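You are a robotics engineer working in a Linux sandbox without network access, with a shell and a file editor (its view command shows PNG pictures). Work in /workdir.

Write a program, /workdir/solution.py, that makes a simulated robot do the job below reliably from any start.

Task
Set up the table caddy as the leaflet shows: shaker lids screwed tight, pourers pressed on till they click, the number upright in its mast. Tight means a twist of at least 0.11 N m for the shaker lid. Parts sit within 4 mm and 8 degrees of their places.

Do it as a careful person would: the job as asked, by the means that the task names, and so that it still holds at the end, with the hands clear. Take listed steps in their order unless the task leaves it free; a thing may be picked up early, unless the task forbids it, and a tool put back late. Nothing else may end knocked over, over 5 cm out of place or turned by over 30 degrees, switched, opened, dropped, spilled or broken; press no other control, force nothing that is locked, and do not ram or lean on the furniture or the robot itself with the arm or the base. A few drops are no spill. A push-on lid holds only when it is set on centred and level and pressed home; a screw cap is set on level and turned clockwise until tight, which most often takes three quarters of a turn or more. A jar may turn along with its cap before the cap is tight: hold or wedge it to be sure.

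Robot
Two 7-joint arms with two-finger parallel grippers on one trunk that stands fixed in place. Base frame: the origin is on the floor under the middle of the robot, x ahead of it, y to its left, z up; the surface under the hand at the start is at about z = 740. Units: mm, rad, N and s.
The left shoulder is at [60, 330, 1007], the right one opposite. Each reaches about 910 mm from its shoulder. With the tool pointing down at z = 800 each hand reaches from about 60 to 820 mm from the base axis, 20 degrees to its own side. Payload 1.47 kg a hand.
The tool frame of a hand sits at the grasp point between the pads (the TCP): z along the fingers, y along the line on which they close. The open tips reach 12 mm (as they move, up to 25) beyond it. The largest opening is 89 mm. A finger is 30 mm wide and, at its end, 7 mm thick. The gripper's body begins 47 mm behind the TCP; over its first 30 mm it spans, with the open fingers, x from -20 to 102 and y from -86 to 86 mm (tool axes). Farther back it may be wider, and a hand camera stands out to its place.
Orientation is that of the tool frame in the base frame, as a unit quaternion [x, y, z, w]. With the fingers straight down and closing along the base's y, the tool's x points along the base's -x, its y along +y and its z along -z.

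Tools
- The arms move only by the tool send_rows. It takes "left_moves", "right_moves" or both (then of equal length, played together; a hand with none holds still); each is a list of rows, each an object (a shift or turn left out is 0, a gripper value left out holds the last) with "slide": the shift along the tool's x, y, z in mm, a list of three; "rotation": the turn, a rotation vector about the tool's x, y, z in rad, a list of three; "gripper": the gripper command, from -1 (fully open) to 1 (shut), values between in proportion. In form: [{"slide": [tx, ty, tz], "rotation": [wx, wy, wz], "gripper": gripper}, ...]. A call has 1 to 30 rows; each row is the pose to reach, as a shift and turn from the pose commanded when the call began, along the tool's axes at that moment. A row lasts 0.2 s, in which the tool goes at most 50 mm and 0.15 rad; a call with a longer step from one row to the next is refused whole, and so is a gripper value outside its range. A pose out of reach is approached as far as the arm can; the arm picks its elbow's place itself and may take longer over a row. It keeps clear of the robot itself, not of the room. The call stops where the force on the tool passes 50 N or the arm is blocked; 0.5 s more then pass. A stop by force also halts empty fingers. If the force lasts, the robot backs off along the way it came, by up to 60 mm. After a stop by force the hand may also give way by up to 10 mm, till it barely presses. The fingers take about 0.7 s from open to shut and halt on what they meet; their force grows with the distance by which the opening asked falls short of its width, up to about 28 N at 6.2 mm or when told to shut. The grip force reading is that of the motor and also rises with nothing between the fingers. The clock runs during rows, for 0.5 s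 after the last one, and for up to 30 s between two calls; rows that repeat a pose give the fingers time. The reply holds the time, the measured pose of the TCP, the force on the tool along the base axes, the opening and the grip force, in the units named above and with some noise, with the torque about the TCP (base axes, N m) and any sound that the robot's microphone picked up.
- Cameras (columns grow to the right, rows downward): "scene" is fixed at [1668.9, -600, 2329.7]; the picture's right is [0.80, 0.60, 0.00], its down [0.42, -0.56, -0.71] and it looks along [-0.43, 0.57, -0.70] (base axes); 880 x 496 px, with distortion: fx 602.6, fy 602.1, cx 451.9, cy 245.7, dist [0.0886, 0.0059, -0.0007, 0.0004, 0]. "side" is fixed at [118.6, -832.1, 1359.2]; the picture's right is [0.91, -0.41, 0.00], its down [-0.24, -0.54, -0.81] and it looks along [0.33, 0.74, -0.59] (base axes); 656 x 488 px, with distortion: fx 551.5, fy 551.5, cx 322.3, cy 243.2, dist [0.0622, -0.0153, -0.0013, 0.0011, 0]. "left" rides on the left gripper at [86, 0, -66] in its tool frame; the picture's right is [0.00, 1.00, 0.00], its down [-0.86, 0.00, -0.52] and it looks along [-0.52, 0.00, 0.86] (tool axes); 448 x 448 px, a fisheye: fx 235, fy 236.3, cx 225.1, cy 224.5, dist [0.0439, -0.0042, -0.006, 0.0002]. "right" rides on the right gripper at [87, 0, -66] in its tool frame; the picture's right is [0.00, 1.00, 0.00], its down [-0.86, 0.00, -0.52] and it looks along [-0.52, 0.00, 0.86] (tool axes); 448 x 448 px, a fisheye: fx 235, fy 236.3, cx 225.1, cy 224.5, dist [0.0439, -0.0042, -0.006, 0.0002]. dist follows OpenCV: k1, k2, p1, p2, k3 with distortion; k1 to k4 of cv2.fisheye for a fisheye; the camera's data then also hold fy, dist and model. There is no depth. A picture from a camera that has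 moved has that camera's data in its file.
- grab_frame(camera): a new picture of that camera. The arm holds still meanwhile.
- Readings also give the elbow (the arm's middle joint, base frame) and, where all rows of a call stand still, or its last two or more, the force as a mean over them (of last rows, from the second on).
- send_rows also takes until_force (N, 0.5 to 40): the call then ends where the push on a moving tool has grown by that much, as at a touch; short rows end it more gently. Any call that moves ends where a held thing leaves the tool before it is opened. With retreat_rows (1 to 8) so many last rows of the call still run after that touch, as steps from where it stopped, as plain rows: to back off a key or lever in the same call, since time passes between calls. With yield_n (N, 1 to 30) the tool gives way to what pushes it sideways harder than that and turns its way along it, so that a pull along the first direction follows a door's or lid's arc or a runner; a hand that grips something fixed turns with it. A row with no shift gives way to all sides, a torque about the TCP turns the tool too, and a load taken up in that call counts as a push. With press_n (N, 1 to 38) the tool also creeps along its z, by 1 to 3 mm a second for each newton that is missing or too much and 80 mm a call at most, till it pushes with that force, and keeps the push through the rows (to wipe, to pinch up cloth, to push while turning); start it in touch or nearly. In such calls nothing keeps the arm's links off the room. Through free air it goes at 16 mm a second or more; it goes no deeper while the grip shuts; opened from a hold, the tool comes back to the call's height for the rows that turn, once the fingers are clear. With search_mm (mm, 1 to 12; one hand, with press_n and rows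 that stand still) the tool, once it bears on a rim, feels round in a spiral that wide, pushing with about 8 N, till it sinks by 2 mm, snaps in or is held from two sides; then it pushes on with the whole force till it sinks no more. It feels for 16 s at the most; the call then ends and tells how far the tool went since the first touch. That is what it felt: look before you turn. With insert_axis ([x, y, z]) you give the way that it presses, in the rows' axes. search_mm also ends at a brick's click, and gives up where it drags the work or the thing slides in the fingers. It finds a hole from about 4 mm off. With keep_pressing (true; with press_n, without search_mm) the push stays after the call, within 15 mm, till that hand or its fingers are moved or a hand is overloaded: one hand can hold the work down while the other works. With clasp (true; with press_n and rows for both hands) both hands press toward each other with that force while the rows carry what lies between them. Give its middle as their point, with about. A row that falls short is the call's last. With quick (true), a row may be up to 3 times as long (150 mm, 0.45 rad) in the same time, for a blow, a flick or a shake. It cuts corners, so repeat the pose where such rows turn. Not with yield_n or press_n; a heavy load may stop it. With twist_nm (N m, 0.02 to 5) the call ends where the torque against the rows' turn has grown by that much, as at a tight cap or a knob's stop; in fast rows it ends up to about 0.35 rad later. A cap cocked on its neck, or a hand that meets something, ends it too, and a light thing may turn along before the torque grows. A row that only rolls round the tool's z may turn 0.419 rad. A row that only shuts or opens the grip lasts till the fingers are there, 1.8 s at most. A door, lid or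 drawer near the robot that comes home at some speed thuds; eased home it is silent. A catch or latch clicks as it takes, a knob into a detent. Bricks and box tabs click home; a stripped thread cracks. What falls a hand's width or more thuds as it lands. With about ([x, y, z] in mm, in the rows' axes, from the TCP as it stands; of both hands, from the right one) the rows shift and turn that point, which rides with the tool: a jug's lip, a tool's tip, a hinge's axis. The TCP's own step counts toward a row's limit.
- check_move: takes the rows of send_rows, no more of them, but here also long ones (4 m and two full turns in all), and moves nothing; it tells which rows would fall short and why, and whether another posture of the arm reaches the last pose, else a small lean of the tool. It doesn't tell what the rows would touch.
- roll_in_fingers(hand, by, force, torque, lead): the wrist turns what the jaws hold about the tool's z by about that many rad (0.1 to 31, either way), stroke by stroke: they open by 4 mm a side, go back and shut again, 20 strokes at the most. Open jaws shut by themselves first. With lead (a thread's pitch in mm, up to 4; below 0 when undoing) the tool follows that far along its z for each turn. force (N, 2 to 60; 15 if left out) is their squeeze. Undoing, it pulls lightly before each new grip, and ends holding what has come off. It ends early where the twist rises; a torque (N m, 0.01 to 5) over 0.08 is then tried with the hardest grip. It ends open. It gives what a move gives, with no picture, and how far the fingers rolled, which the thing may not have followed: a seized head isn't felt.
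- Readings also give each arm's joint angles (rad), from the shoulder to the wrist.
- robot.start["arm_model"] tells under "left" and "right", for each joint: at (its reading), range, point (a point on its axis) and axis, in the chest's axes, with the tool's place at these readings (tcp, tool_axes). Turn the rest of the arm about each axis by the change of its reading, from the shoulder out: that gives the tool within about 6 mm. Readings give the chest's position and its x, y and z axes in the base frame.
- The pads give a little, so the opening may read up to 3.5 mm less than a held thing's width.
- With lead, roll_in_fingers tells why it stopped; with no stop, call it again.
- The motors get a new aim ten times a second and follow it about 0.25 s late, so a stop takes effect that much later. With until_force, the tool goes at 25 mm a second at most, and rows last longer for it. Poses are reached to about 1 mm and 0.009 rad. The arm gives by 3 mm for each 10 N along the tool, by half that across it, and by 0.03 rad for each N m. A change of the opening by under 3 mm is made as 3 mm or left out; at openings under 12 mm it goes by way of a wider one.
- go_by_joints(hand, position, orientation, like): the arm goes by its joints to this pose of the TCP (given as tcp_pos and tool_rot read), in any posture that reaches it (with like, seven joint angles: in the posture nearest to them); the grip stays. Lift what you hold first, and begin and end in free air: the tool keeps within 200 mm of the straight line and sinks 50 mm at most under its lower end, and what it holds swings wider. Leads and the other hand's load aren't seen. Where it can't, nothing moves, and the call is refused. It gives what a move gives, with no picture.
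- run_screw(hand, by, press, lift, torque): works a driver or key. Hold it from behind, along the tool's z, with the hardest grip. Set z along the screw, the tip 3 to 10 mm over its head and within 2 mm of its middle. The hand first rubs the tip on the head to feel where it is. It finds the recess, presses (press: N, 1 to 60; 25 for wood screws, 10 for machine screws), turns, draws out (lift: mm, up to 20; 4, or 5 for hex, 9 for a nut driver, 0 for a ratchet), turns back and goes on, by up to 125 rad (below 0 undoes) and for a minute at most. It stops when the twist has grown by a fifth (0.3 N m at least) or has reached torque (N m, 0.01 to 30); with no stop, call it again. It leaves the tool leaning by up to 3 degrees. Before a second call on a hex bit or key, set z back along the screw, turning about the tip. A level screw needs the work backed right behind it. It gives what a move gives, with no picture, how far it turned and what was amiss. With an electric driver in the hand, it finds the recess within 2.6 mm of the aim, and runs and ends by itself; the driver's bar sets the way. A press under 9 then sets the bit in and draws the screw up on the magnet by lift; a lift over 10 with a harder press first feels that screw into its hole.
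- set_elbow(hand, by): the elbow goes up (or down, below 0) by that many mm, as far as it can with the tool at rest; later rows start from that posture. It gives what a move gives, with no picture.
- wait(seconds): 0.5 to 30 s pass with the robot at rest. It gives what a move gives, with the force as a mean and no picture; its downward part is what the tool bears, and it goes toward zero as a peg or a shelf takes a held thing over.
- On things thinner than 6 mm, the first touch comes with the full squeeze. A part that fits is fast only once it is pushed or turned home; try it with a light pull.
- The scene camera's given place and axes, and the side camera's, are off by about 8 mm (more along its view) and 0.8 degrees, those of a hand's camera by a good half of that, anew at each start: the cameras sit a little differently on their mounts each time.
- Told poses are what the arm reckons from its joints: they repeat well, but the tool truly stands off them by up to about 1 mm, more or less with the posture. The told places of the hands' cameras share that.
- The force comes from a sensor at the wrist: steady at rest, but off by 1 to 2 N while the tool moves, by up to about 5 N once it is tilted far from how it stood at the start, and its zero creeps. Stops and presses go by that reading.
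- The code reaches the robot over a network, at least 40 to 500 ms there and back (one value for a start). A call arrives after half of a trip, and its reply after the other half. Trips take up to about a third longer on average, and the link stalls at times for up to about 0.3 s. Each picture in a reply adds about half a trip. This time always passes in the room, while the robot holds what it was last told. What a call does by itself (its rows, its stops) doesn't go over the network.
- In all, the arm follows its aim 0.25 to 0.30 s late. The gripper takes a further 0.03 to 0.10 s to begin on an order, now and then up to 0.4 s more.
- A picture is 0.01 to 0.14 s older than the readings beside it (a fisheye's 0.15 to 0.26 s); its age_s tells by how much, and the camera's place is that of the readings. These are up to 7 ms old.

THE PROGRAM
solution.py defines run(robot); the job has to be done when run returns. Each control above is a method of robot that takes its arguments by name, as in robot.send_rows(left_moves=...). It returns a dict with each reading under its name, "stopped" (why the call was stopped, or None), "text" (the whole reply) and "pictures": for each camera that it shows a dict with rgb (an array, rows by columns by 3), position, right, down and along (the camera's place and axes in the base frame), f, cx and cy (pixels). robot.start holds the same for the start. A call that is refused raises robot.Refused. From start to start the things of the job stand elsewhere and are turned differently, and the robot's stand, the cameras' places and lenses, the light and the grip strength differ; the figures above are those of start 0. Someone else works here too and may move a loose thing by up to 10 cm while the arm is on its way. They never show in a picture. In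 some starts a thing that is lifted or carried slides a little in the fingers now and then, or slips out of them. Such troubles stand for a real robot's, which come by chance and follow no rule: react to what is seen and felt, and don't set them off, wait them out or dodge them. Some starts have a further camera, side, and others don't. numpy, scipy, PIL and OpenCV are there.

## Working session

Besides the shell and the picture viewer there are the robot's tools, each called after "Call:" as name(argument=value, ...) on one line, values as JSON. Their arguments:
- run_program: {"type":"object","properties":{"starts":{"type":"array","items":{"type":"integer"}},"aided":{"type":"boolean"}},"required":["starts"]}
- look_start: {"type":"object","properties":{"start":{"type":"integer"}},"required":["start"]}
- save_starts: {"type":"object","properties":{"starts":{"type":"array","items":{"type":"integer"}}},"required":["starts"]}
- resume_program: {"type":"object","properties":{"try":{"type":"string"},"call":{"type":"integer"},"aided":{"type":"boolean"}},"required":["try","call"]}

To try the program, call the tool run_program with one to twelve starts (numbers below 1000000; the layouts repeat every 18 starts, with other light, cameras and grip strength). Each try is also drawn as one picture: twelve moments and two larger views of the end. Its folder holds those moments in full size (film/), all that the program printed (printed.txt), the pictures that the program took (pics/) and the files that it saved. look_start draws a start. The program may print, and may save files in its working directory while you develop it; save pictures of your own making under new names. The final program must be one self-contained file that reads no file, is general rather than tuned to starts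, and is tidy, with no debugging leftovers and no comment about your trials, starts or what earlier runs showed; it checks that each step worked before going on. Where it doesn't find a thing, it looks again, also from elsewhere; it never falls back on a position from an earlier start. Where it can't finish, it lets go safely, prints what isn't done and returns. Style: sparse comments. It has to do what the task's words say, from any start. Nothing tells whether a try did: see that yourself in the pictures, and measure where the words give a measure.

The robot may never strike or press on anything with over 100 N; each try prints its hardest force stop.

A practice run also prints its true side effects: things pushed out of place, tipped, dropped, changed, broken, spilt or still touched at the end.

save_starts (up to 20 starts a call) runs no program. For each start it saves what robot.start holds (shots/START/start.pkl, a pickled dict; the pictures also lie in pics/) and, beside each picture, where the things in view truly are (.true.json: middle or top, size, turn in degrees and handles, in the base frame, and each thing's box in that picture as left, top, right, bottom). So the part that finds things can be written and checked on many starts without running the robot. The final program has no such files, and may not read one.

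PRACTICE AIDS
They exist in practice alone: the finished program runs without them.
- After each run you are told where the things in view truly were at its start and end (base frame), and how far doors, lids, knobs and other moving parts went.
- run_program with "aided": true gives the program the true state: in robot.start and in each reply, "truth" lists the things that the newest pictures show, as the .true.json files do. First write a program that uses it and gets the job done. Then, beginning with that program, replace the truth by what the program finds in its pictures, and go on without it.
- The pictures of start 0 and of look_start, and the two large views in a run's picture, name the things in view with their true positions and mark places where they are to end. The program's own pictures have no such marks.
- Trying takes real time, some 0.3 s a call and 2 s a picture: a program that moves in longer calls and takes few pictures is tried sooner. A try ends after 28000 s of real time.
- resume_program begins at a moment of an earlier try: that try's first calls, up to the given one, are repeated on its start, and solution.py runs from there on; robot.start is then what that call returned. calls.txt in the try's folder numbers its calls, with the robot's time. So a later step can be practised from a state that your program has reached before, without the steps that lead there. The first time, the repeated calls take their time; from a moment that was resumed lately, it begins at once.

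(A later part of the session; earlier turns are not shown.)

Call:
run_program(starts=[0,1,2,3,4,5,6,7,8], aided=true)

```text
start 0: the program ran to its end; ended at 56 s after 26 calls; force stops 0; side effects: none; picture: runs/019_start0/film.png
truly, at the start (base frame, mm): table caddy middle [349.0, -108.0, 756.0], turned 173.0 degrees; cheese shaker middle [357.0, 268.0, 777.0], turned 34.0 degrees; chili shaker middle [524.0, 119.0, 777.0], turned 66.0 degrees; herb shaker middle [332.0, 129.0, 777.0], turned -65.0 degrees; oil cruet middle [370.0, 25.0, 793.0], turned 67.0 degrees; vinegar cruet middle [510.0, -9.0, 793.0], turned -47.0 degrees; number mast middle [503.0, -245.0, 815.0], turned -96.0 degrees; table number card middle [494.0, -330.0, 776.0], turned -96.0 degrees; shaker lid middle [322.0, -335.0, 749.0], turned -35.0 degrees; shaker lid middle [577.0, -235.0, 749.0], turned 84.0 degrees; shaker lid middle [410.0, -291.0, 749.0], turned -101.0 degrees; pourer middle [300.0, -265.0, 755.0], turned 7.0 degrees; pourer middle [383.0, -478.0, 755.0], turned 168.0 degrees; caddy leaflet middle [692.0, 30.0, 873.0], turned -88.0 degrees; number holder middle [499.0, -290.0, 751.0], turned -96.0 degrees
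truly, at the end (base frame, mm): table caddy middle [349.0, -108.0, 756.0], turned 173.0 degrees; cheese shaker middle [357.0, 268.0, 777.0], turned 34.0 degrees; chili shaker middle [524.0, 119.0, 777.0], turned 66.0 degrees; herb shaker middle [332.0, 129.0, 777.0], turned -65.0 degrees; oil cruet middle [370.0, 25.0, 793.0], turned 67.0 degrees; vinegar cruet middle [510.0, -9.0, 793.0], turned -47.0 degrees; number mast middle [503.0, -245.0, 815.0], turned -96.0 degrees; table number card middle [494.0, -330.0, 776.0], turned -96.0 degrees; shaker lid middle [322.0, -335.0, 749.0], turned -35.0 degrees; shaker lid middle [577.0, -235.0, 749.0], turned 84.0 degrees; shaker lid middle [410.0, -291.0, 749.0], turned -101.0 degrees; pourer middle [300.0, -265.0, 755.0], turned 7.0 degrees; pourer middle [383.0, -478.0, 755.0], turned 168.0 degrees; portion collar middle [340.0, 480.0, 746.0], turned -90.0 degrees; pump knob middle [440.0, 435.0, 751.0], turned -90.0 degrees; portion collar middle [340.0, 545.0, 746.0], turned -90.0 degrees
right [330.1, -420.3, 1049.9] [-0.623, -0.691, 0.211, 2.382, 0.14, 1.44, 1.264]  []
left [520.1, 0.0, 1059.4] [0.801, 0.187, -0.154, 1.588, -0.084, 1.23, 0.672]  []
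left [389.7, 59.7, 1029.8] [0.918, -0.379, -0.185, 2.307, -0.152, 0.956, 0.29]  []
left [389.3, 129.5, 999.7] [1.145, -0.431, -0.606, 2.314, -0.082, 1.119, -1.141]  []
left [400.1, 250.2, 1030.7] [0.44, -0.728, -0.126, 2.58, -0.241, 0.965, 0.435]  []
left [390.1, 220.1, 1000.1] [0.143, -0.415, 0.246, 2.339, -0.075, 1.246, 1.794]  []
left [350.2, 280.2, 1009.9] [-0.068, -0.653, 0.187, 2.478, 0.115, 1.309, 2.496]  []
left [331.2, 420.3, 1049.8] [0.157, -0.719, -0.335, 2.377, -0.222, 1.459, 0.965]  []
right [390.1, -60.0, 1029.9] [0.155, -0.422, 0.48, 2.302, 0.201, 0.965, 0.007]  []
right [390.0, -210.0, 999.4] [0.328, -0.44, -0.075, 2.382, 0.152, 1.187, -1.539]  []
right [399.8, -330.0, 1030.4] [-0.225, -0.789, 0.18, 2.615, 0.188, 0.96, -0.157]  []
right [389.9, -300.2, 1000.2] [-0.695, -0.705, 0.724, 2.414, 0.288, 1.257, 1.222]  []
right [350.2, -360.3, 1010.1] [-0.956, -0.845, 0.621, 2.461, 0.457, 1.433, 1.871]  []
right [330.6, -420.1, 1050.4] [-0.644, -0.695, 0.23, 2.382, 0.147, 1.442, 0.557]  []

start 1: the program ran to its end; ended at 44 s after 26 calls; force stops 0; side effects: none; picture: runs/019_start1/film.png
truly, at the start (base frame, mm): table caddy middle [629.0, -37.0, 756.0], turned -91.0 degrees; cheese shaker middle [749.0, -54.0, 777.0], turned 104.0 degrees; chili shaker middle [596.0, 263.0, 777.0], turned 101.0 degrees; herb shaker middle [720.0, 145.0, 777.0], turned 130.0 degrees; oil cruet middle [488.0, -92.0, 793.0], turned 13.0 degrees; vinegar cruet middle [559.0, 170.0, 793.0], turned -119.0 degrees; number mast middle [722.0, -267.0, 815.0], turned -110.0 degrees; table number card middle [693.0, -346.0, 776.0], turned -110.0 degrees; shaker lid middle [441.0, 86.0, 749.0], turned -144.0 degrees; shaker lid middle [574.0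, -315.0, 749.0], turned 63.0 degrees; shaker lid middle [483.0, -210.0, 749.0], turned -44.0 degrees; pourer middle [466.0, -442.0, 755.0], turned -171.0 degrees; pourer middle [572.0, -199.0, 755.0], turned -145.0 degrees; number holder middle [707.0, -309.0, 751.0], turned -110.0 degrees
truly, at the end (base frame, mm): table caddy middle [629.0, -37.0, 756.0], turned -91.0 degrees; cheese shaker middle [749.0, -54.0, 777.0], turned 104.0 degrees; chili shaker middle [596.0, 263.0, 777.0], turned 101.0 degrees; herb shaker middle [720.0, 145.0, 777.0], turned 130.0 degrees; oil cruet middle [488.0, -92.0, 793.0], turned 13.0 degrees; vinegar cruet middle [559.0, 170.0, 793.0], turned -119.0 degrees; number mast middle [722.0, -267.0, 815.0], turned -110.0 degrees; table number card middle [693.0, -346.0, 776.0], turned -110.0 degrees; shaker lid middle [441.0, 86.0, 749.0], turned -144.0 degrees; shaker lid middle [574.0, -315.0, 749.0], turned 63.0 degrees; shaker lid middle [483.0, -210.0, 749.0], turned -44.0 degrees; pourer middle [466.0, -442.0, 755.0], turned -171.0 degrees; pourer middle [572.0, -199.0, 755.0], turned -145.0 degrees; portion collar middle [540.0, 480.0, 746.0], turned -90.0 degrees; portion collar middle [540.0, 545.0, 746.0], turned -90.0 degrees; guide bush middle [550.0, 620.0, 747.0], turned -90.0 degrees
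right [330.1, -419.4, 1050.4] [0.639, -0.897, -0.614, 2.351, -0.468, 1.59, -1.527]  []
left [520.0, -0.5, 1060.0] [0.613, 0.182, 0.061, 1.592, -0.129, 1.229, 0.703]  []
left [588.9, 60.4, 1029.1] [0.426, 0.194, 0.042, 1.702, 0.012, 0.99, -0.068]  []
left [589.2, 129.5, 1000.9] [0.185, 0.29, 0.127, 1.592, 0.148, 1.241, -1.482]  []
left [598.9, 250.5, 1029.7] [0.164, -0.026, 0.002, 2.007, -0.082, 0.819, 0.211]  []
left [589.2, 219.9, 1000.4] [0.267, 0.23, 0.01, 1.663, -0.187, 1.271, 1.733]  []
left [548.8, 280.6, 1009.5] [0.204, 0.049, -0.106, 1.862, 0.009, 1.232, 2.536]  []
left [330.0, 419.6, 1050.1] [0.264, -0.756, -0.405, 2.379, -0.274, 1.473, 1.035]  []
right [588.8, -61.1, 1031.2] [0.846, 0.202, -0.421, 1.709, 0.119, 0.984, -0.134]  []
right [589.2, -208.3, 999.3] [0.538, 0.25, -0.438, 1.669, 0.297, 1.271, -1.721]  []
right [599.4, -330.3, 1029.6] [0.51, -0.054, -0.501, 2.033, -0.037, 0.806, 0.028]  []
right [588.8, -299.9, 1000.0] [0.621, 0.197, -0.541, 1.749, -0.082, 1.211, 1.513]  []
right [548.9, -359.7, 1009.6] [0.569, 0.052, -0.646, 1.869, 0.038, 1.23, 2.353]  []
right [330.4, -420.2, 1051.5] [0.576, -0.869, -0.585, 2.354, -0.436, 1.564, 1.218]  []

start 2: the program ran to its end; ended at 47 s after 26 calls; force stops 0; side effects: none; picture: runs/019_start2/film.png
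truly, at the start (base frame, mm): table caddy middle [580.0, 44.0, 756.0], turned 3.0 degrees; cheese shaker middle [564.0, -154.0, 777.0], turned 171.0 degrees; chili shaker middle [623.0, 349.0, 777.0], turned -175.0 degrees; herb shaker middle [654.0, -143.0, 777.0], turned 123.0 degrees; oil cruet middle [704.0, 274.0, 793.0], turned 93.0 degrees; vinegar cruet middle [753.0, 166.0, 793.0], turned -63.0 degrees; number mast middle [719.0, -248.0, 815.0], turned -79.0 degrees; table number card middle [735.0, -332.0, 776.0], turned -79.0 degrees; shaker lid middle [504.0, -320.0, 749.0], turned -142.0 degrees; shaker lid middle [501.0, -416.0, 749.0], turned -140.0 degrees; shaker lid middle [610.0, -361.0, 749.0], turned 131.0 degrees; pourer middle [530.0, -247.0, 755.0], turned 161.0 degrees; pourer middle [746.0, -98.0, 755.0], turned -55.0 degrees
truly, at the end (base frame, mm): table caddy middle [580.0, 44.0, 756.0], turned 3.0 degrees; cheese shaker middle [564.0, -154.0, 777.0], turned 171.0 degrees; chili shaker middle [623.0, 349.0, 777.0], turned -175.0 degrees; herb shaker middle [654.0, -143.0, 777.0], turned 123.0 degrees; oil cruet middle [704.0, 274.0, 793.0], turned 93.0 degrees; vinegar cruet middle [753.0, 166.0, 793.0], turned -63.0 degrees; number mast middle [719.0, -248.0, 815.0], turned -79.0 degrees; table number card middle [735.0, -332.0, 776.0], turned -79.0 degrees; shaker lid middle [504.0, -320.0, 749.0], turned -142.0 degrees; shaker lid middle [501.0, -416.0, 749.0], turned -140.0 degrees; shaker lid middle [610.0, -361.0, 749.0], turned 131.0 degrees; pourer middle [530.0, -247.0, 755.0], turned 161.0 degrees; pourer middle [746.0, -98.0, 755.0], turned -55.0 degrees; portion collar middle [540.0, 480.0, 746.0], turned -90.0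 degrees; portion collar middle [540.0, 545.0, 746.0], turned -90.0 degrees; guide bush middle [550.0, 620.0, 747.0], turned -90.0 degrees
right [329.3, -419.6, 1050.2] [0.661, -0.918, -0.627, 2.354, -0.482, 1.595, -1.515]  []
left [520.3, 0.8, 1060.2] [0.592, 0.185, 0.077, 1.585, -0.12, 1.236, 0.696]  []
left [540.3, 60.2, 1030.3] [0.464, 0.042, 0.047, 1.892, -0.002, 0.941, -0.012]  []
left [539.5, 129.5, 1000.8] [0.307, 0.124, 0.017, 1.808, 0.188, 1.189, -1.491]  []
left [549.9, 250.3, 1030.6] [0.141, -0.187, 0.042, 2.173, -0.084, 0.815, 0.236]  []
left [539.9, 219.6, 999.7] [0.126, 0.077, 0.183, 1.859, -0.194, 1.243, 1.766]  []
left [499.7, 280.8, 1009.5] [0.024, -0.119, 0.084, 2.049, 0.01, 1.208, 2.546]  []
left [329.4, 419.2, 1049.9] [0.147, -0.728, -0.326, 2.384, -0.218, 1.457, 0.972]  []
right [541.7, -60.3, 1029.0] [0.836, 0.056, -0.335, 1.878, 0.024, 0.955, -0.028]  []
right [540.4, -210.9, 999.9] [0.597, 0.072, -0.447, 1.876, 0.222, 1.215, -1.67]  []
right [549.3, -329.8, 1029.7] [0.433, -0.239, -0.403, 2.211, -0.14, 0.796, 0.105]  []
right [540.1, -300.5, 1000.3] [0.342, 0.012, -0.204, 1.941, -0.188, 1.19, 1.606]  []
right [499.6, -360.2, 1009.7] [0.222, -0.124, -0.276, 2.049, -0.035, 1.215, 2.403]  []
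right [330.3, -419.2, 1050.7] [0.354, -0.775, -0.457, 2.37, -0.319, 1.499, 1.084]  []

start 3: the program ran to its end; ended at 50 s after 26 calls; force stops 0; side effects: none; picture: runs/019_start3/film.png
truly, at the start (base frame, mm): table caddy middle [498.0, -48.0, 756.0], turned 88.0 degrees; cheese shaker middle [489.0, 168.0, 777.0], turned 15.0 degrees; chili shaker middle [412.0, 196.0, 777.0], turned -75.0 degrees; herb shaker middle [283.0, 123.0, 777.0], turned 125.0 degrees; oil cruet middle [359.0, 62.0, 793.0], turned 22.0 degrees; vinegar cruet middle [310.0, 210.0, 793.0], turned 14.0 degrees; number mast middle [505.0, -220.0, 815.0], turned -90.0 degrees; table number card middle [505.0, -305.0, 776.0], turned -90.0 degrees; shaker lid middle [330.0, -439.0, 749.0], turned -76.0 degrees; shaker lid middle [376.0, -269.0, 749.0], turned 50.0 degrees; shaker lid middle [328.0, -33.0, 749.0], turned 146.0 degrees; pourer middle [269.0, -279.0, 755.0], turned -43.0 degrees; pourer middle [627.0, -269.0, 755.0], turned 25.0 degrees; number holder middle [505.0, -265.0, 751.0], turned -90.0 degrees; caddy leaflet middle [688.0, 18.0, 873.0], turned -91.0 degrees
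truly, at the end (base frame, mm): table caddy middle [498.0, -48.0, 756.0], turned 88.0 degrees; cheese shaker middle [489.0, 168.0, 777.0], turned 15.0 degrees; chili shaker middle [412.0, 196.0, 777.0], turned -75.0 degrees; herb shaker middle [283.0, 123.0, 777.0], turned 125.0 degrees; oil cruet middle [359.0, 62.0, 793.0], turned 22.0 degrees; vinegar cruet middle [310.0, 210.0, 793.0], turned 14.0 degrees; number mast middle [505.0, -220.0, 815.0], turned -90.0 degrees; table number card middle [505.0, -305.0, 776.0], turned -90.0 degrees; shaker lid middle [330.0, -439.0, 749.0], turned -76.0 degrees; shaker lid middle [376.0, -269.0, 749.0], turned 50.0 degrees; shaker lid middle [328.0, -33.0, 749.0], turned 146.0 degrees; pourer middle [269.0, -279.0, 755.0], turned -43.0 degrees; pourer middle [627.0, -269.0, 755.0], turned 25.0 degrees; portion collar middle [340.0, 480.0, 746.0], turned -90.0 degrees; pump knob middle [440.0, 435.0, 751.0], turned -90.0 degrees; portion collar middle [340.0, 545.0, 746.0], turned -90.0 degrees
right [329.9, -419.6, 1050.1] [0.485, -0.829, -0.536, 2.365, -0.389, 1.532, -1.625]  []
left [519.7, 0.1, 1060.2] [0.574, 0.185, 0.103, 1.587, -0.14, 1.237, 0.712]  []
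left [458.0, 60.6, 1029.7] [0.531, -0.194, 0.066, 2.15, -0.003, 0.916, 0.077]  []
left [458.1, 129.7, 1000.1] [0.565, -0.129, -0.171, 2.101, 0.161, 1.138, -1.414]  []
left [468.5, 249.9, 1029.9] [0.175, -0.468, 0.045, 2.419, -0.07, 0.846, 0.258]  []
left [457.4, 219.9, 1000.7] [-0.07, -0.204, 0.4, 2.147, -0.103, 1.215, 1.751]  []
left [417.5, 280.2, 1009.6] [-0.232, -0.415, 0.316, 2.302, 0.138, 1.241, 2.457]  []
left [329.5, 419.6, 1050.0] [-0.04, -0.695, -0.195, 2.388, -0.133, 1.438, 0.874]  []
right [458.0, -60.0, 1031.1] [0.511, -0.192, 0.086, 2.142, 0.0, 0.923, 0.077]  []
right [457.9, -210.3, 1000.8] [0.518, -0.216, -0.29, 2.173, 0.12, 1.171, -1.559]  []
right [469.0, -330.1, 1030.7] [0.077, -0.501, -0.068, 2.443, -0.045, 0.846, 0.035]  []
right [457.5, -300.1, 999.7] [-0.208, -0.276, 0.342, 2.225, -0.091, 1.175, 1.555]  []
right [417.7, -360.1, 1009.3] [-0.391, -0.419, 0.265, 2.313, 0.11, 1.234, 2.255]  []
right [330.5, -420.6, 1049.5] [-0.162, -0.677, -0.119, 2.386, -0.07, 1.428, 0.806]  []

start 4: the program ran to its end; ended at 46 s after 26 calls; force stops 0; side effects: none; picture: runs/019_start4/film.png
truly, at the start (base frame, mm): table caddy middle [419.0, -40.0, 756.0], turned -150.0 degrees; cheese shaker middle [293.0, 213.0, 777.0], turned 8.0 degrees; chili shaker middle [376.0, 370.0, 777.0], turned -93.0 degrees; herb shaker middle [448.0, 259.0, 777.0], turned 90.0 degrees; oil cruet middle [361.0, 131.0, 793.0], turned -132.0 degrees; vinegar cruet middle [508.0, 146.0, 793.0], turned 117.0 degrees; number mast middle [430.0, -216.0, 815.0], turned -80.0 degrees; table number card middle [444.0, -300.0, 776.0], turned -80.0 degrees; shaker lid middle [300.0, -251.0, 749.0], turned 151.0 degrees; shaker lid middle [420.0, -445.0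, 749.0], turned 55.0 degrees; shaker lid middle [630.0, -216.0, 749.0], turned -75.0 degrees; pourer middle [525.0, -316.0, 755.0], turned -115.0 degrees; pourer middle [303.0, -398.0, 755.0], turned -170.0 degrees; caddy leaflet middle [678.0, 62.0, 873.0], turned -88.0 degrees; number holder middle [437.0, -260.0, 751.0], turned -80.0 degrees
truly, at the end (base frame, mm): table caddy middle [419.0, -40.0, 756.0], turned -150.0 degrees; cheese shaker middle [293.0, 213.0, 777.0], turned 8.0 degrees; chili shaker middle [376.0, 370.0, 777.0], turned -93.0 degrees; herb shaker middle [448.0, 259.0, 777.0], turned 90.0 degrees; oil cruet middle [361.0, 131.0, 793.0], turned -132.0 degrees; vinegar cruet middle [508.0, 146.0, 793.0], turned 117.0 degrees; number mast middle [430.0, -216.0, 815.0], turned -80.0 degrees; table number card middle [444.0, -300.0, 776.0], turned -80.0 degrees; shaker lid middle [300.0, -251.0, 749.0], turned 151.0 degrees; shaker lid middle [420.0, -445.0, 749.0], turned 55.0 degrees; shaker lid middle [630.0, -216.0, 749.0], turned -75.0 degrees; pourer middle [525.0, -316.0, 755.0], turned -115.0 degrees; pourer middle [303.0, -398.0, 755.0], turned -170.0 degrees; portion collar middle [340.0, 480.0, 746.0], turned -90.0 degrees; pump knob middle [440.0, 435.0, 751.0], turned -90.0 degrees; portion collar middle [340.0, 545.0, 746.0], turned -90.0 degrees
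right [330.4, -419.7, 1050.2] [-0.812, -0.728, 0.344, 2.379, 0.229, 1.461, 1.166]  []
left [519.7, 0.0, 1059.4] [0.604, 0.187, 0.068, 1.587, -0.131, 1.237, 0.705]  []
left [389.7, 59.9, 1030.2] [0.672, -0.375, 0.033, 2.313, -0.047, 0.944, 0.202]  []
left [390.0, 130.1, 1000.9] [0.852, -0.363, -0.354, 2.304, 0.049, 1.129, -1.25]  []
left [400.1, 250.5, 1029.7] [0.246, -0.724, 0.026, 2.587, -0.086, 0.941, 0.307]  []
left [389.7, 219.3, 999.8] [-0.126, -0.459, 0.48, 2.34, 0.03, 1.243, 1.696]  []
left [350.2, 280.0, 1009.3] [-0.314, -0.695, 0.375, 2.473, 0.244, 1.333, 2.363]  []
left [330.4, 420.1, 1050.3] [-0.096, -0.679, -0.162, 2.381, -0.099, 1.438, 0.841]  []
right [389.5, -59.5, 1029.7] [-0.024, -0.469, 0.628, 2.297, 0.307, 0.988, -0.075]  []
right [389.7, -210.7, 1000.1] [0.141, -0.442, 0.082, 2.379, 0.227, 1.204, -1.609]  []
right [400.2, -329.9, 1029.3] [-0.361, -0.806, 0.286, 2.609, 0.302, 0.983, -0.255]  []
right [390.6, -300.0, 1000.4] [-0.84, -0.796, 0.817, 2.405, 0.398, 1.297, 1.117]  []
right [349.4, -359.4, 1010.1] [-1.098, -0.923, 0.702, 2.445, 0.539, 1.501, 1.777]  []
right [330.0, -420.4, 1049.9] [-0.792, -0.724, 0.326, 2.382, 0.222, 1.456, 0.478]  []

start 5: the program ran to its end; ended at 51 s after 26 calls; force stops 0; side effects: none; picture: runs/019_start5/film.png
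truly, at the start (base frame, mm): table caddy middle [529.0, -35.0, 756.0], turned -5.0 degrees; cheese shaker middle [465.0, 223.0, 777.0], turned 91.0 degrees; chili shaker middle [600.0, 302.0, 777.0], turned -168.0 degrees; herb shaker middle [455.0, 112.0, 777.0], turned -141.0 degrees; oil cruet middle [364.0, 71.0, 793.0], turned -53.0 degrees; vinegar cruet middle [615.0, 152.0, 793.0], turned 76.0 degrees; number mast middle [619.0, -263.0, 815.0], turned -84.0 degrees; table number card middle [628.0, -348.0, 776.0], turned -84.0 degrees; shaker lid middle [411.0, -302.0, 749.0], turned -172.0 degrees; shaker lid middle [720.0, -290.0, 749.0], turned 153.0 degrees; shaker lid middle [413.0, -388.0, 749.0], turned 9.0 degrees; pourer middle [427.0, -187.0, 755.0], turned 160.0 degrees; pourer middle [487.0, -321.0, 755.0], turned -170.0 degrees; number holder middle [623.0, -308.0, 751.0], turned -84.0 degrees
truly, at the end (base frame, mm): table caddy middle [529.0, -35.0, 756.0], turned -5.0 degrees; cheese shaker middle [465.0, 223.0, 777.0], turned 91.0 degrees; chili shaker middle [600.0, 302.0, 777.0], turned -168.0 degrees; herb shaker middle [455.0, 112.0, 777.0], turned -141.0 degrees; oil cruet middle [364.0, 71.0, 793.0], turned -53.0 degrees; vinegar cruet middle [615.0, 152.0, 793.0], turned 76.0 degrees; number mast middle [619.0, -263.0, 815.0], turned -84.0 degrees; table number card middle [628.0, -348.0, 776.0], turned -84.0 degrees; shaker lid middle [411.0, -302.0, 749.0], turned -172.0 degrees; shaker lid middle [720.0, -290.0, 749.0], turned 153.0 degrees; shaker lid middle [413.0, -388.0, 749.0], turned 9.0 degrees; pourer middle [427.0, -187.0, 755.0], turned 160.0 degrees; pourer middle [487.0, -321.0, 755.0], turned -170.0 degrees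; portion collar middle [440.0, 480.0, 746.0], turned -90.0 degrees; portion collar middle [440.0, 545.0, 746.0], turned -90.0 degrees; pump knob middle [540.0, 435.0, 751.0], turned -90.0 degrees
right [330.2, -419.4, 1050.0] [-0.963, -0.77, 0.442, 2.375, 0.304, 1.489, 1.087]  []
left [520.3, 0.2, 1059.9] [0.572, 0.187, 0.103, 1.587, -0.134, 1.236, 0.71]  []
left [489.2, 61.2, 1030.2] [0.494, -0.105, 0.068, 2.056, -0.009, 0.927, 0.038]  []
left [488.7, 129.8, 1000.0] [0.456, -0.031, -0.096, 1.997, 0.188, 1.155, -1.463]  []
left [498.7, 248.9, 1030.0] [0.157, -0.361, 0.051, 2.335, -0.08, 0.824, 0.26]  []
left [489.2, 220.2, 1000.3] [-0.005, -0.096, 0.326, 2.047, -0.15, 1.213, 1.766]  []
left [448.6, 280.6, 1009.7] [-0.145, -0.298, 0.241, 2.215, 0.077, 1.216, 2.506]  []
left [330.5, 420.0, 1050.8] [0.012, -0.693, -0.234, 2.379, -0.155, 1.447, 0.895]  []
right [487.1, -59.1, 1030.4] [-0.38, -0.173, 0.894, 2.053, 0.173, 0.941, -0.086]  []
right [489.4, -210.8, 1000.1] [-0.326, -0.119, 0.49, 2.066, 0.248, 1.194, -1.677]  []
right [500.0, -329.6, 1030.1] [-0.684, -0.476, 0.599, 2.346, 0.393, 0.873, -0.304]  []
right [488.5, -300.6, 1000.0] [-1.223, -0.532, 1.176, 2.119, 0.339, 1.213, 1.196]  []
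right [449.7, -359.8, 1009.9] [-1.384, -0.688, 1.026, 2.175, 0.581, 1.405, 1.854]  []
right [329.1, -420.0, 1049.8] [-0.939, -0.763, 0.424, 2.377, 0.291, 1.485, 0.396]  []

start 6: the program ran to its end; ended at 54 s after 26 calls; force stops 0; side effects: none; picture: runs/019_start6/film.png
truly, at the start (base frame, mm): table caddy middle [641.0, -28.0, 756.0], turned -88.0 degrees; cheese shaker middle [436.0, 6.0, 777.0], turned -124.0 degrees; chili shaker middle [651.0, 210.0, 777.0], turned -128.0 degrees; herb shaker middle [488.0, 218.0, 777.0], turned -85.0 degrees; oil cruet middle [484.0, 112.0, 793.0], turned 174.0 degrees; vinegar cruet middle [627.0, 303.0, 793.0], turned 180.0 degrees; number mast middle [697.0, -199.0, 815.0], turned -98.0 degrees; table number card middle [685.0, -283.0, 776.0], turned -98.0 degrees; shaker lid middle [578.0, -369.0, 749.0], turned 10.0 degrees; shaker lid middle [474.0, -254.0, 749.0], turned -98.0 degrees; shaker lid middle [471.0, -138.0, 749.0], turned 103.0 degrees; pourer middle [403.0, -180.0, 755.0], turned 169.0 degrees; pourer middle [554.0, -276.0, 755.0], turned -174.0 degrees; number holder middle [691.0, -244.0, 751.0], turned -98.0 degrees; pump knob middle [590.0, 435.0, 751.0], turned -90.0 degrees; portion collar middle [490.0, 480.0, 746.0], turned -90.0 degrees
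truly, at the end (base frame, mm): table caddy middle [641.0, -28.0, 756.0], turned -88.0 degrees; cheese shaker middle [436.0, 6.0, 777.0], turned -124.0 degrees; chili shaker middle [651.0, 210.0, 777.0], turned -128.0 degrees; herb shaker middle [488.0, 218.0, 777.0], turned -85.0 degrees; oil cruet middle [484.0, 112.0, 793.0], turned 174.0 degrees; vinegar cruet middle [627.0, 303.0, 793.0], turned 180.0 degrees; number mast middle [697.0, -199.0, 815.0], turned -98.0 degrees; table number card middle [685.0, -283.0, 776.0], turned -98.0 degrees; shaker lid middle [578.0, -369.0, 749.0], turned 10.0 degrees; shaker lid middle [474.0, -254.0, 749.0], turned -98.0 degrees; shaker lid middle [471.0, -138.0, 749.0], turned 103.0 degrees; pourer middle [403.0, -180.0, 755.0], turned 169.0 degrees; pourer middle [554.0, -276.0, 755.0], turned -174.0 degrees; portion collar middle [490.0, 480.0, 746.0], turned -90.0 degrees; portion collar middle [490.0, 545.0, 746.0], turned -90.0 degrees; pump knob middle [590.0, 435.0, 751.0], turned -90.0 degrees
right [329.7, -419.9, 1050.1] [0.565, -0.871, -0.578, 2.363, -0.435, 1.557, -1.578]  []
left [519.7, 0.6, 1060.1] [0.756, 0.183, -0.103, 1.59, -0.096, 1.232, 0.684]  []
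left [599.7, 60.2, 1028.8] [0.553, 0.227, -0.11, 1.663, 0.059, 0.991, -0.099]  []
left [600.3, 130.1, 1001.1] [0.339, 0.326, -0.058, 1.536, 0.195, 1.265, -1.524]  []
left [609.5, 249.6, 1029.3] [0.363, 0.007, -0.201, 1.97, -0.07, 0.815, 0.206]  []
left [600.3, 220.1, 1000.1] [0.459, 0.278, -0.216, 1.607, -0.126, 1.283, 1.682]  []
left [559.7, 279.9, 1009.4] [0.417, 0.093, -0.333, 1.812, 0.035, 1.246, 2.515]  []
left [330.0, 420.7, 1049.0] [0.459, -0.824, -0.527, 2.372, -0.375, 1.52, 1.147]  []
right [602.1, -61.3, 1030.8] [0.749, 0.246, -0.337, 1.644, 0.129, 1.011, -0.147]  []
right [598.9, -210.0, 1000.5] [0.449, 0.271, -0.346, 1.627, 0.274, 1.276, -1.71]  []
right [610.3, -330.2, 1029.6] [0.452, -0.012, -0.452, 1.991, -0.005, 0.812, 0.009]  []
right [599.8, -300.1, 1000.2] [0.583, 0.236, -0.511, 1.7, -0.07, 1.22, 1.504]  []
right [560.1, -360.1, 1010.1] [0.536, 0.101, -0.63, 1.819, 0.073, 1.246, 2.33]  []
right [329.5, -420.5, 1049.7] [0.56, -0.869, -0.574, 2.365, -0.436, 1.557, 1.211]  []

start 7: the program ran to its end; ended at 48 s after 26 calls; force stops 0; side effects: none; picture: runs/019_start7/film.png
truly, at the start (base frame, mm): table caddy middle [555.0, 10.0, 756.0], turned 152.0 degrees; cheese shaker middle [512.0, 208.0, 777.0], turned 1.0 degrees; chili shaker middle [686.0, 284.0, 777.0], turned -38.0 degrees; herb shaker middle [658.0, 205.0, 777.0], turned -74.0 degrees; oil cruet middle [737.0, 82.0, 793.0], turned -31.0 degrees; vinegar cruet middle [741.0, -21.0, 793.0], turned 54.0 degrees; number mast middle [716.0, -255.0, 815.0], turned -91.0 degrees; table number card middle [715.0, -340.0, 776.0], turned -91.0 degrees; shaker lid middle [619.0, -186.0, 749.0], turned -92.0 degrees; shaker lid middle [849.0, -277.0, 749.0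], turned -2.0 degrees; shaker lid middle [697.0, -474.0, 749.0], turned 106.0 degrees; pourer middle [604.0, -290.0, 755.0], turned -43.0 degrees; pourer middle [478.0, -166.0, 755.0], turned -38.0 degrees; number holder middle [716.0, -300.0, 751.0], turned -91.0 degrees
truly, at the end (base frame, mm): table caddy middle [555.0, 10.0, 756.0], turned 152.0 degrees; cheese shaker middle [512.0, 208.0, 777.0], turned 1.0 degrees; chili shaker middle [686.0, 284.0, 777.0], turned -38.0 degrees; herb shaker middle [658.0, 205.0, 777.0], turned -74.0 degrees; oil cruet middle [737.0, 82.0, 793.0], turned -31.0 degrees; vinegar cruet middle [741.0, -21.0, 793.0], turned 54.0 degrees; number mast middle [716.0, -255.0, 815.0], turned -91.0 degrees; table number card middle [715.0, -340.0, 776.0], turned -91.0 degrees; shaker lid middle [619.0, -186.0, 749.0], turned -92.0 degrees; shaker lid middle [849.0, -277.0, 749.0], turned -2.0 degrees; shaker lid middle [697.0, -474.0, 749.0], turned 106.0 degrees; pourer middle [604.0, -290.0, 755.0], turned -43.0 degrees; pourer middle [478.0, -166.0, 755.0], turned -38.0 degrees; portion collar middle [540.0, 480.0, 746.0], turned -90.0 degrees; portion collar middle [540.0, 545.0, 746.0], turned -90.0 degrees; guide bush middle [550.0, 620.0, 747.0], turned -90.0 degrees
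right [330.1, -420.0, 1050.7] [0.756, -0.972, -0.665, 2.344, -0.536, 1.639, -1.442]  []
left [520.4, -0.5, 1060.2] [0.632, 0.19, 0.037, 1.58, -0.124, 1.239, 0.7]  []
left [514.9, 60.3, 1029.4] [0.531, -0.028, 0.007, 1.972, -0.009, 0.935, 0.021]  []
left [515.4, 130.1, 1000.3] [0.426, 0.047, -0.089, 1.904, 0.194, 1.168, -1.482]  []
left [525.0, 249.5, 1029.8] [0.225, -0.269, -0.03, 2.253, -0.094, 0.815, 0.244]  []
left [515.2, 220.7, 999.6] [0.133, -0.009, 0.185, 1.96, -0.187, 1.22, 1.785]  []
left [475.0, 280.1, 1009.7] [0.012, -0.194, 0.099, 2.121, 0.021, 1.22, 2.539]  []
left [330.2, 419.7, 1050.0] [0.127, -0.721, -0.312, 2.384, -0.211, 1.452, 0.963]  []
right [514.4, -58.8, 1030.2] [0.92, -0.026, -0.377, 1.965, -0.012, 0.942, 0.019]  []
right [514.3, -210.8, 1000.4] [0.764, -0.028, -0.581, 1.981, 0.173, 1.187, -1.623]  []
right [525.4, -329.8, 1030.0] [0.442, -0.326, -0.403, 2.281, -0.188, 0.813, 0.136]  []
right [515.1, -299.8, 999.6] [0.297, -0.066, -0.145, 2.026, -0.195, 1.19, 1.628]  []
right [475.0, -359.5, 1009.7] [0.209, -0.213, -0.258, 2.136, -0.056, 1.21, 2.419]  []
right [330.4, -420.9, 1050.8] [0.344, -0.773, -0.456, 2.368, -0.316, 1.496, 1.072]  []

start 8: the program ran to its end; ended at 50 s after 26 calls; force stops 0; side effects: none; picture: runs/019_start8/film.png
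truly, at the start (base frame, mm): table caddy middle [644.0, 13.0, 756.0], turned -176.0 degrees; cheese shaker middle [494.0, 170.0, 777.0], turned 57.0 degrees; chili shaker middle [741.0, 277.0, 777.0], turned -10.0 degrees; herb shaker middle [595.0, 196.0, 777.0], turned 107.0 degrees; oil cruet middle [564.0, 320.0, 793.0], turned -176.0 degrees; vinegar cruet middle [760.0, 164.0, 793.0], turned 6.0 degrees; number mast middle [738.0, -148.0, 815.0], turned -110.0 degrees; table number card middle [708.0, -227.0, 776.0], turned -110.0 degrees; shaker lid middle [557.0, -333.0, 749.0], turned 17.0 degrees; shaker lid middle [669.0, -414.0, 749.0], turned -80.0 degrees; shaker lid middle [470.0, -65.0, 749.0], turned 7.0 degrees; pourer middle [521.0, -448.0, 755.0], turned 137.0 degrees; pourer middle [569.0, -165.0, 755.0], turned 63.0 degrees; pump knob middle [640.0, 435.0, 751.0], turned -90.0 degrees
truly, at the end (base frame, mm): table caddy middle [644.0, 13.0, 756.0], turned -176.0 degrees; cheese shaker middle [494.0, 170.0, 777.0], turned 57.0 degrees; chili shaker middle [741.0, 277.0, 777.0], turned -10.0 degrees; herb shaker middle [595.0, 196.0, 777.0], turned 107.0 degrees; oil cruet middle [564.0, 320.0, 793.0], turned -176.0 degrees; vinegar cruet middle [760.0, 164.0, 793.0], turned 6.0 degrees; number mast middle [738.0, -148.0, 815.0], turned -110.0 degrees; table number card middle [708.0, -227.0, 776.0], turned -110.0 degrees; shaker lid middle [557.0, -333.0, 749.0], turned 17.0 degrees; shaker lid middle [669.0, -414.0, 749.0], turned -80.0 degrees; shaker lid middle [470.0, -65.0, 749.0], turned 7.0 degrees; pourer middle [521.0, -448.0, 755.0], turned 137.0 degrees; pourer middle [569.0, -165.0, 755.0], turned 63.0 degrees; portion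 collar middle [540.0, 480.0, 746.0], turned -90.0 degrees; portion collar middle [540.0, 545.0, 746.0], turned -90.0 degrees; guide bush middle [550.0, 620.0, 747.0], turned -90.0 degrees
right [329.4, -419.6, 1050.0] [0.653, -0.911, -0.623, 2.353, -0.476, 1.593, -1.522]  []
left [519.8, 0.6, 1060.0] [0.831, 0.187, -0.188, 1.588, -0.073, 1.23, 0.668]  []
left [600.8, 59.6, 1030.8] [0.696, 0.237, -0.267, 1.649, 0.091, 1.004, -0.12]  []
left [600.2, 129.7, 999.9] [0.4, 0.328, -0.136, 1.539, 0.232, 1.265, -1.545]  []
left [610.0, 249.9, 1030.0] [0.433, 0.01, -0.272, 1.963, -0.07, 0.824, 0.204]  []
left [599.6, 219.9, 998.9] [0.576, 0.284, -0.354, 1.614, -0.079, 1.274, 1.651]  []
left [559.9, 280.8, 1010.6] [0.552, 0.093, -0.471, 1.815, 0.038, 1.243, 2.512]  []
left [329.5, 419.9, 1049.7] [0.541, -0.855, -0.571, 2.363, -0.415, 1.55, 1.197]  []
right [602.1, -61.5, 1029.3] [0.859, 0.253, -0.461, 1.656, 0.161, 1.0, -0.164]  []
right [599.8, -210.4, 1000.5] [0.524, 0.29, -0.438, 1.611, 0.3, 1.295, -1.73]  []
right [610.1, -330.1, 1030.1] [0.546, -0.014, -0.543, 1.991, -0.012, 0.812, 0.012]  []
right [599.7, -300.3, 999.2] [0.677, 0.251, -0.621, 1.702, -0.033, 1.216, 1.478]  []
right [559.9, -360.3, 1010.3] [0.648, 0.108, -0.747, 1.819, 0.082, 1.246, 2.323]  []
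right [330.4, -420.6, 1049.4] [0.656, -0.908, -0.625, 2.354, -0.482, 1.593, 1.272]  []
```

```bash
cd /workdir && sed -i '/^        print(h,r/d' dev/survey.py && cat src/10_base.py dev/survey.py > solution.py
```

```text
(no output)
```

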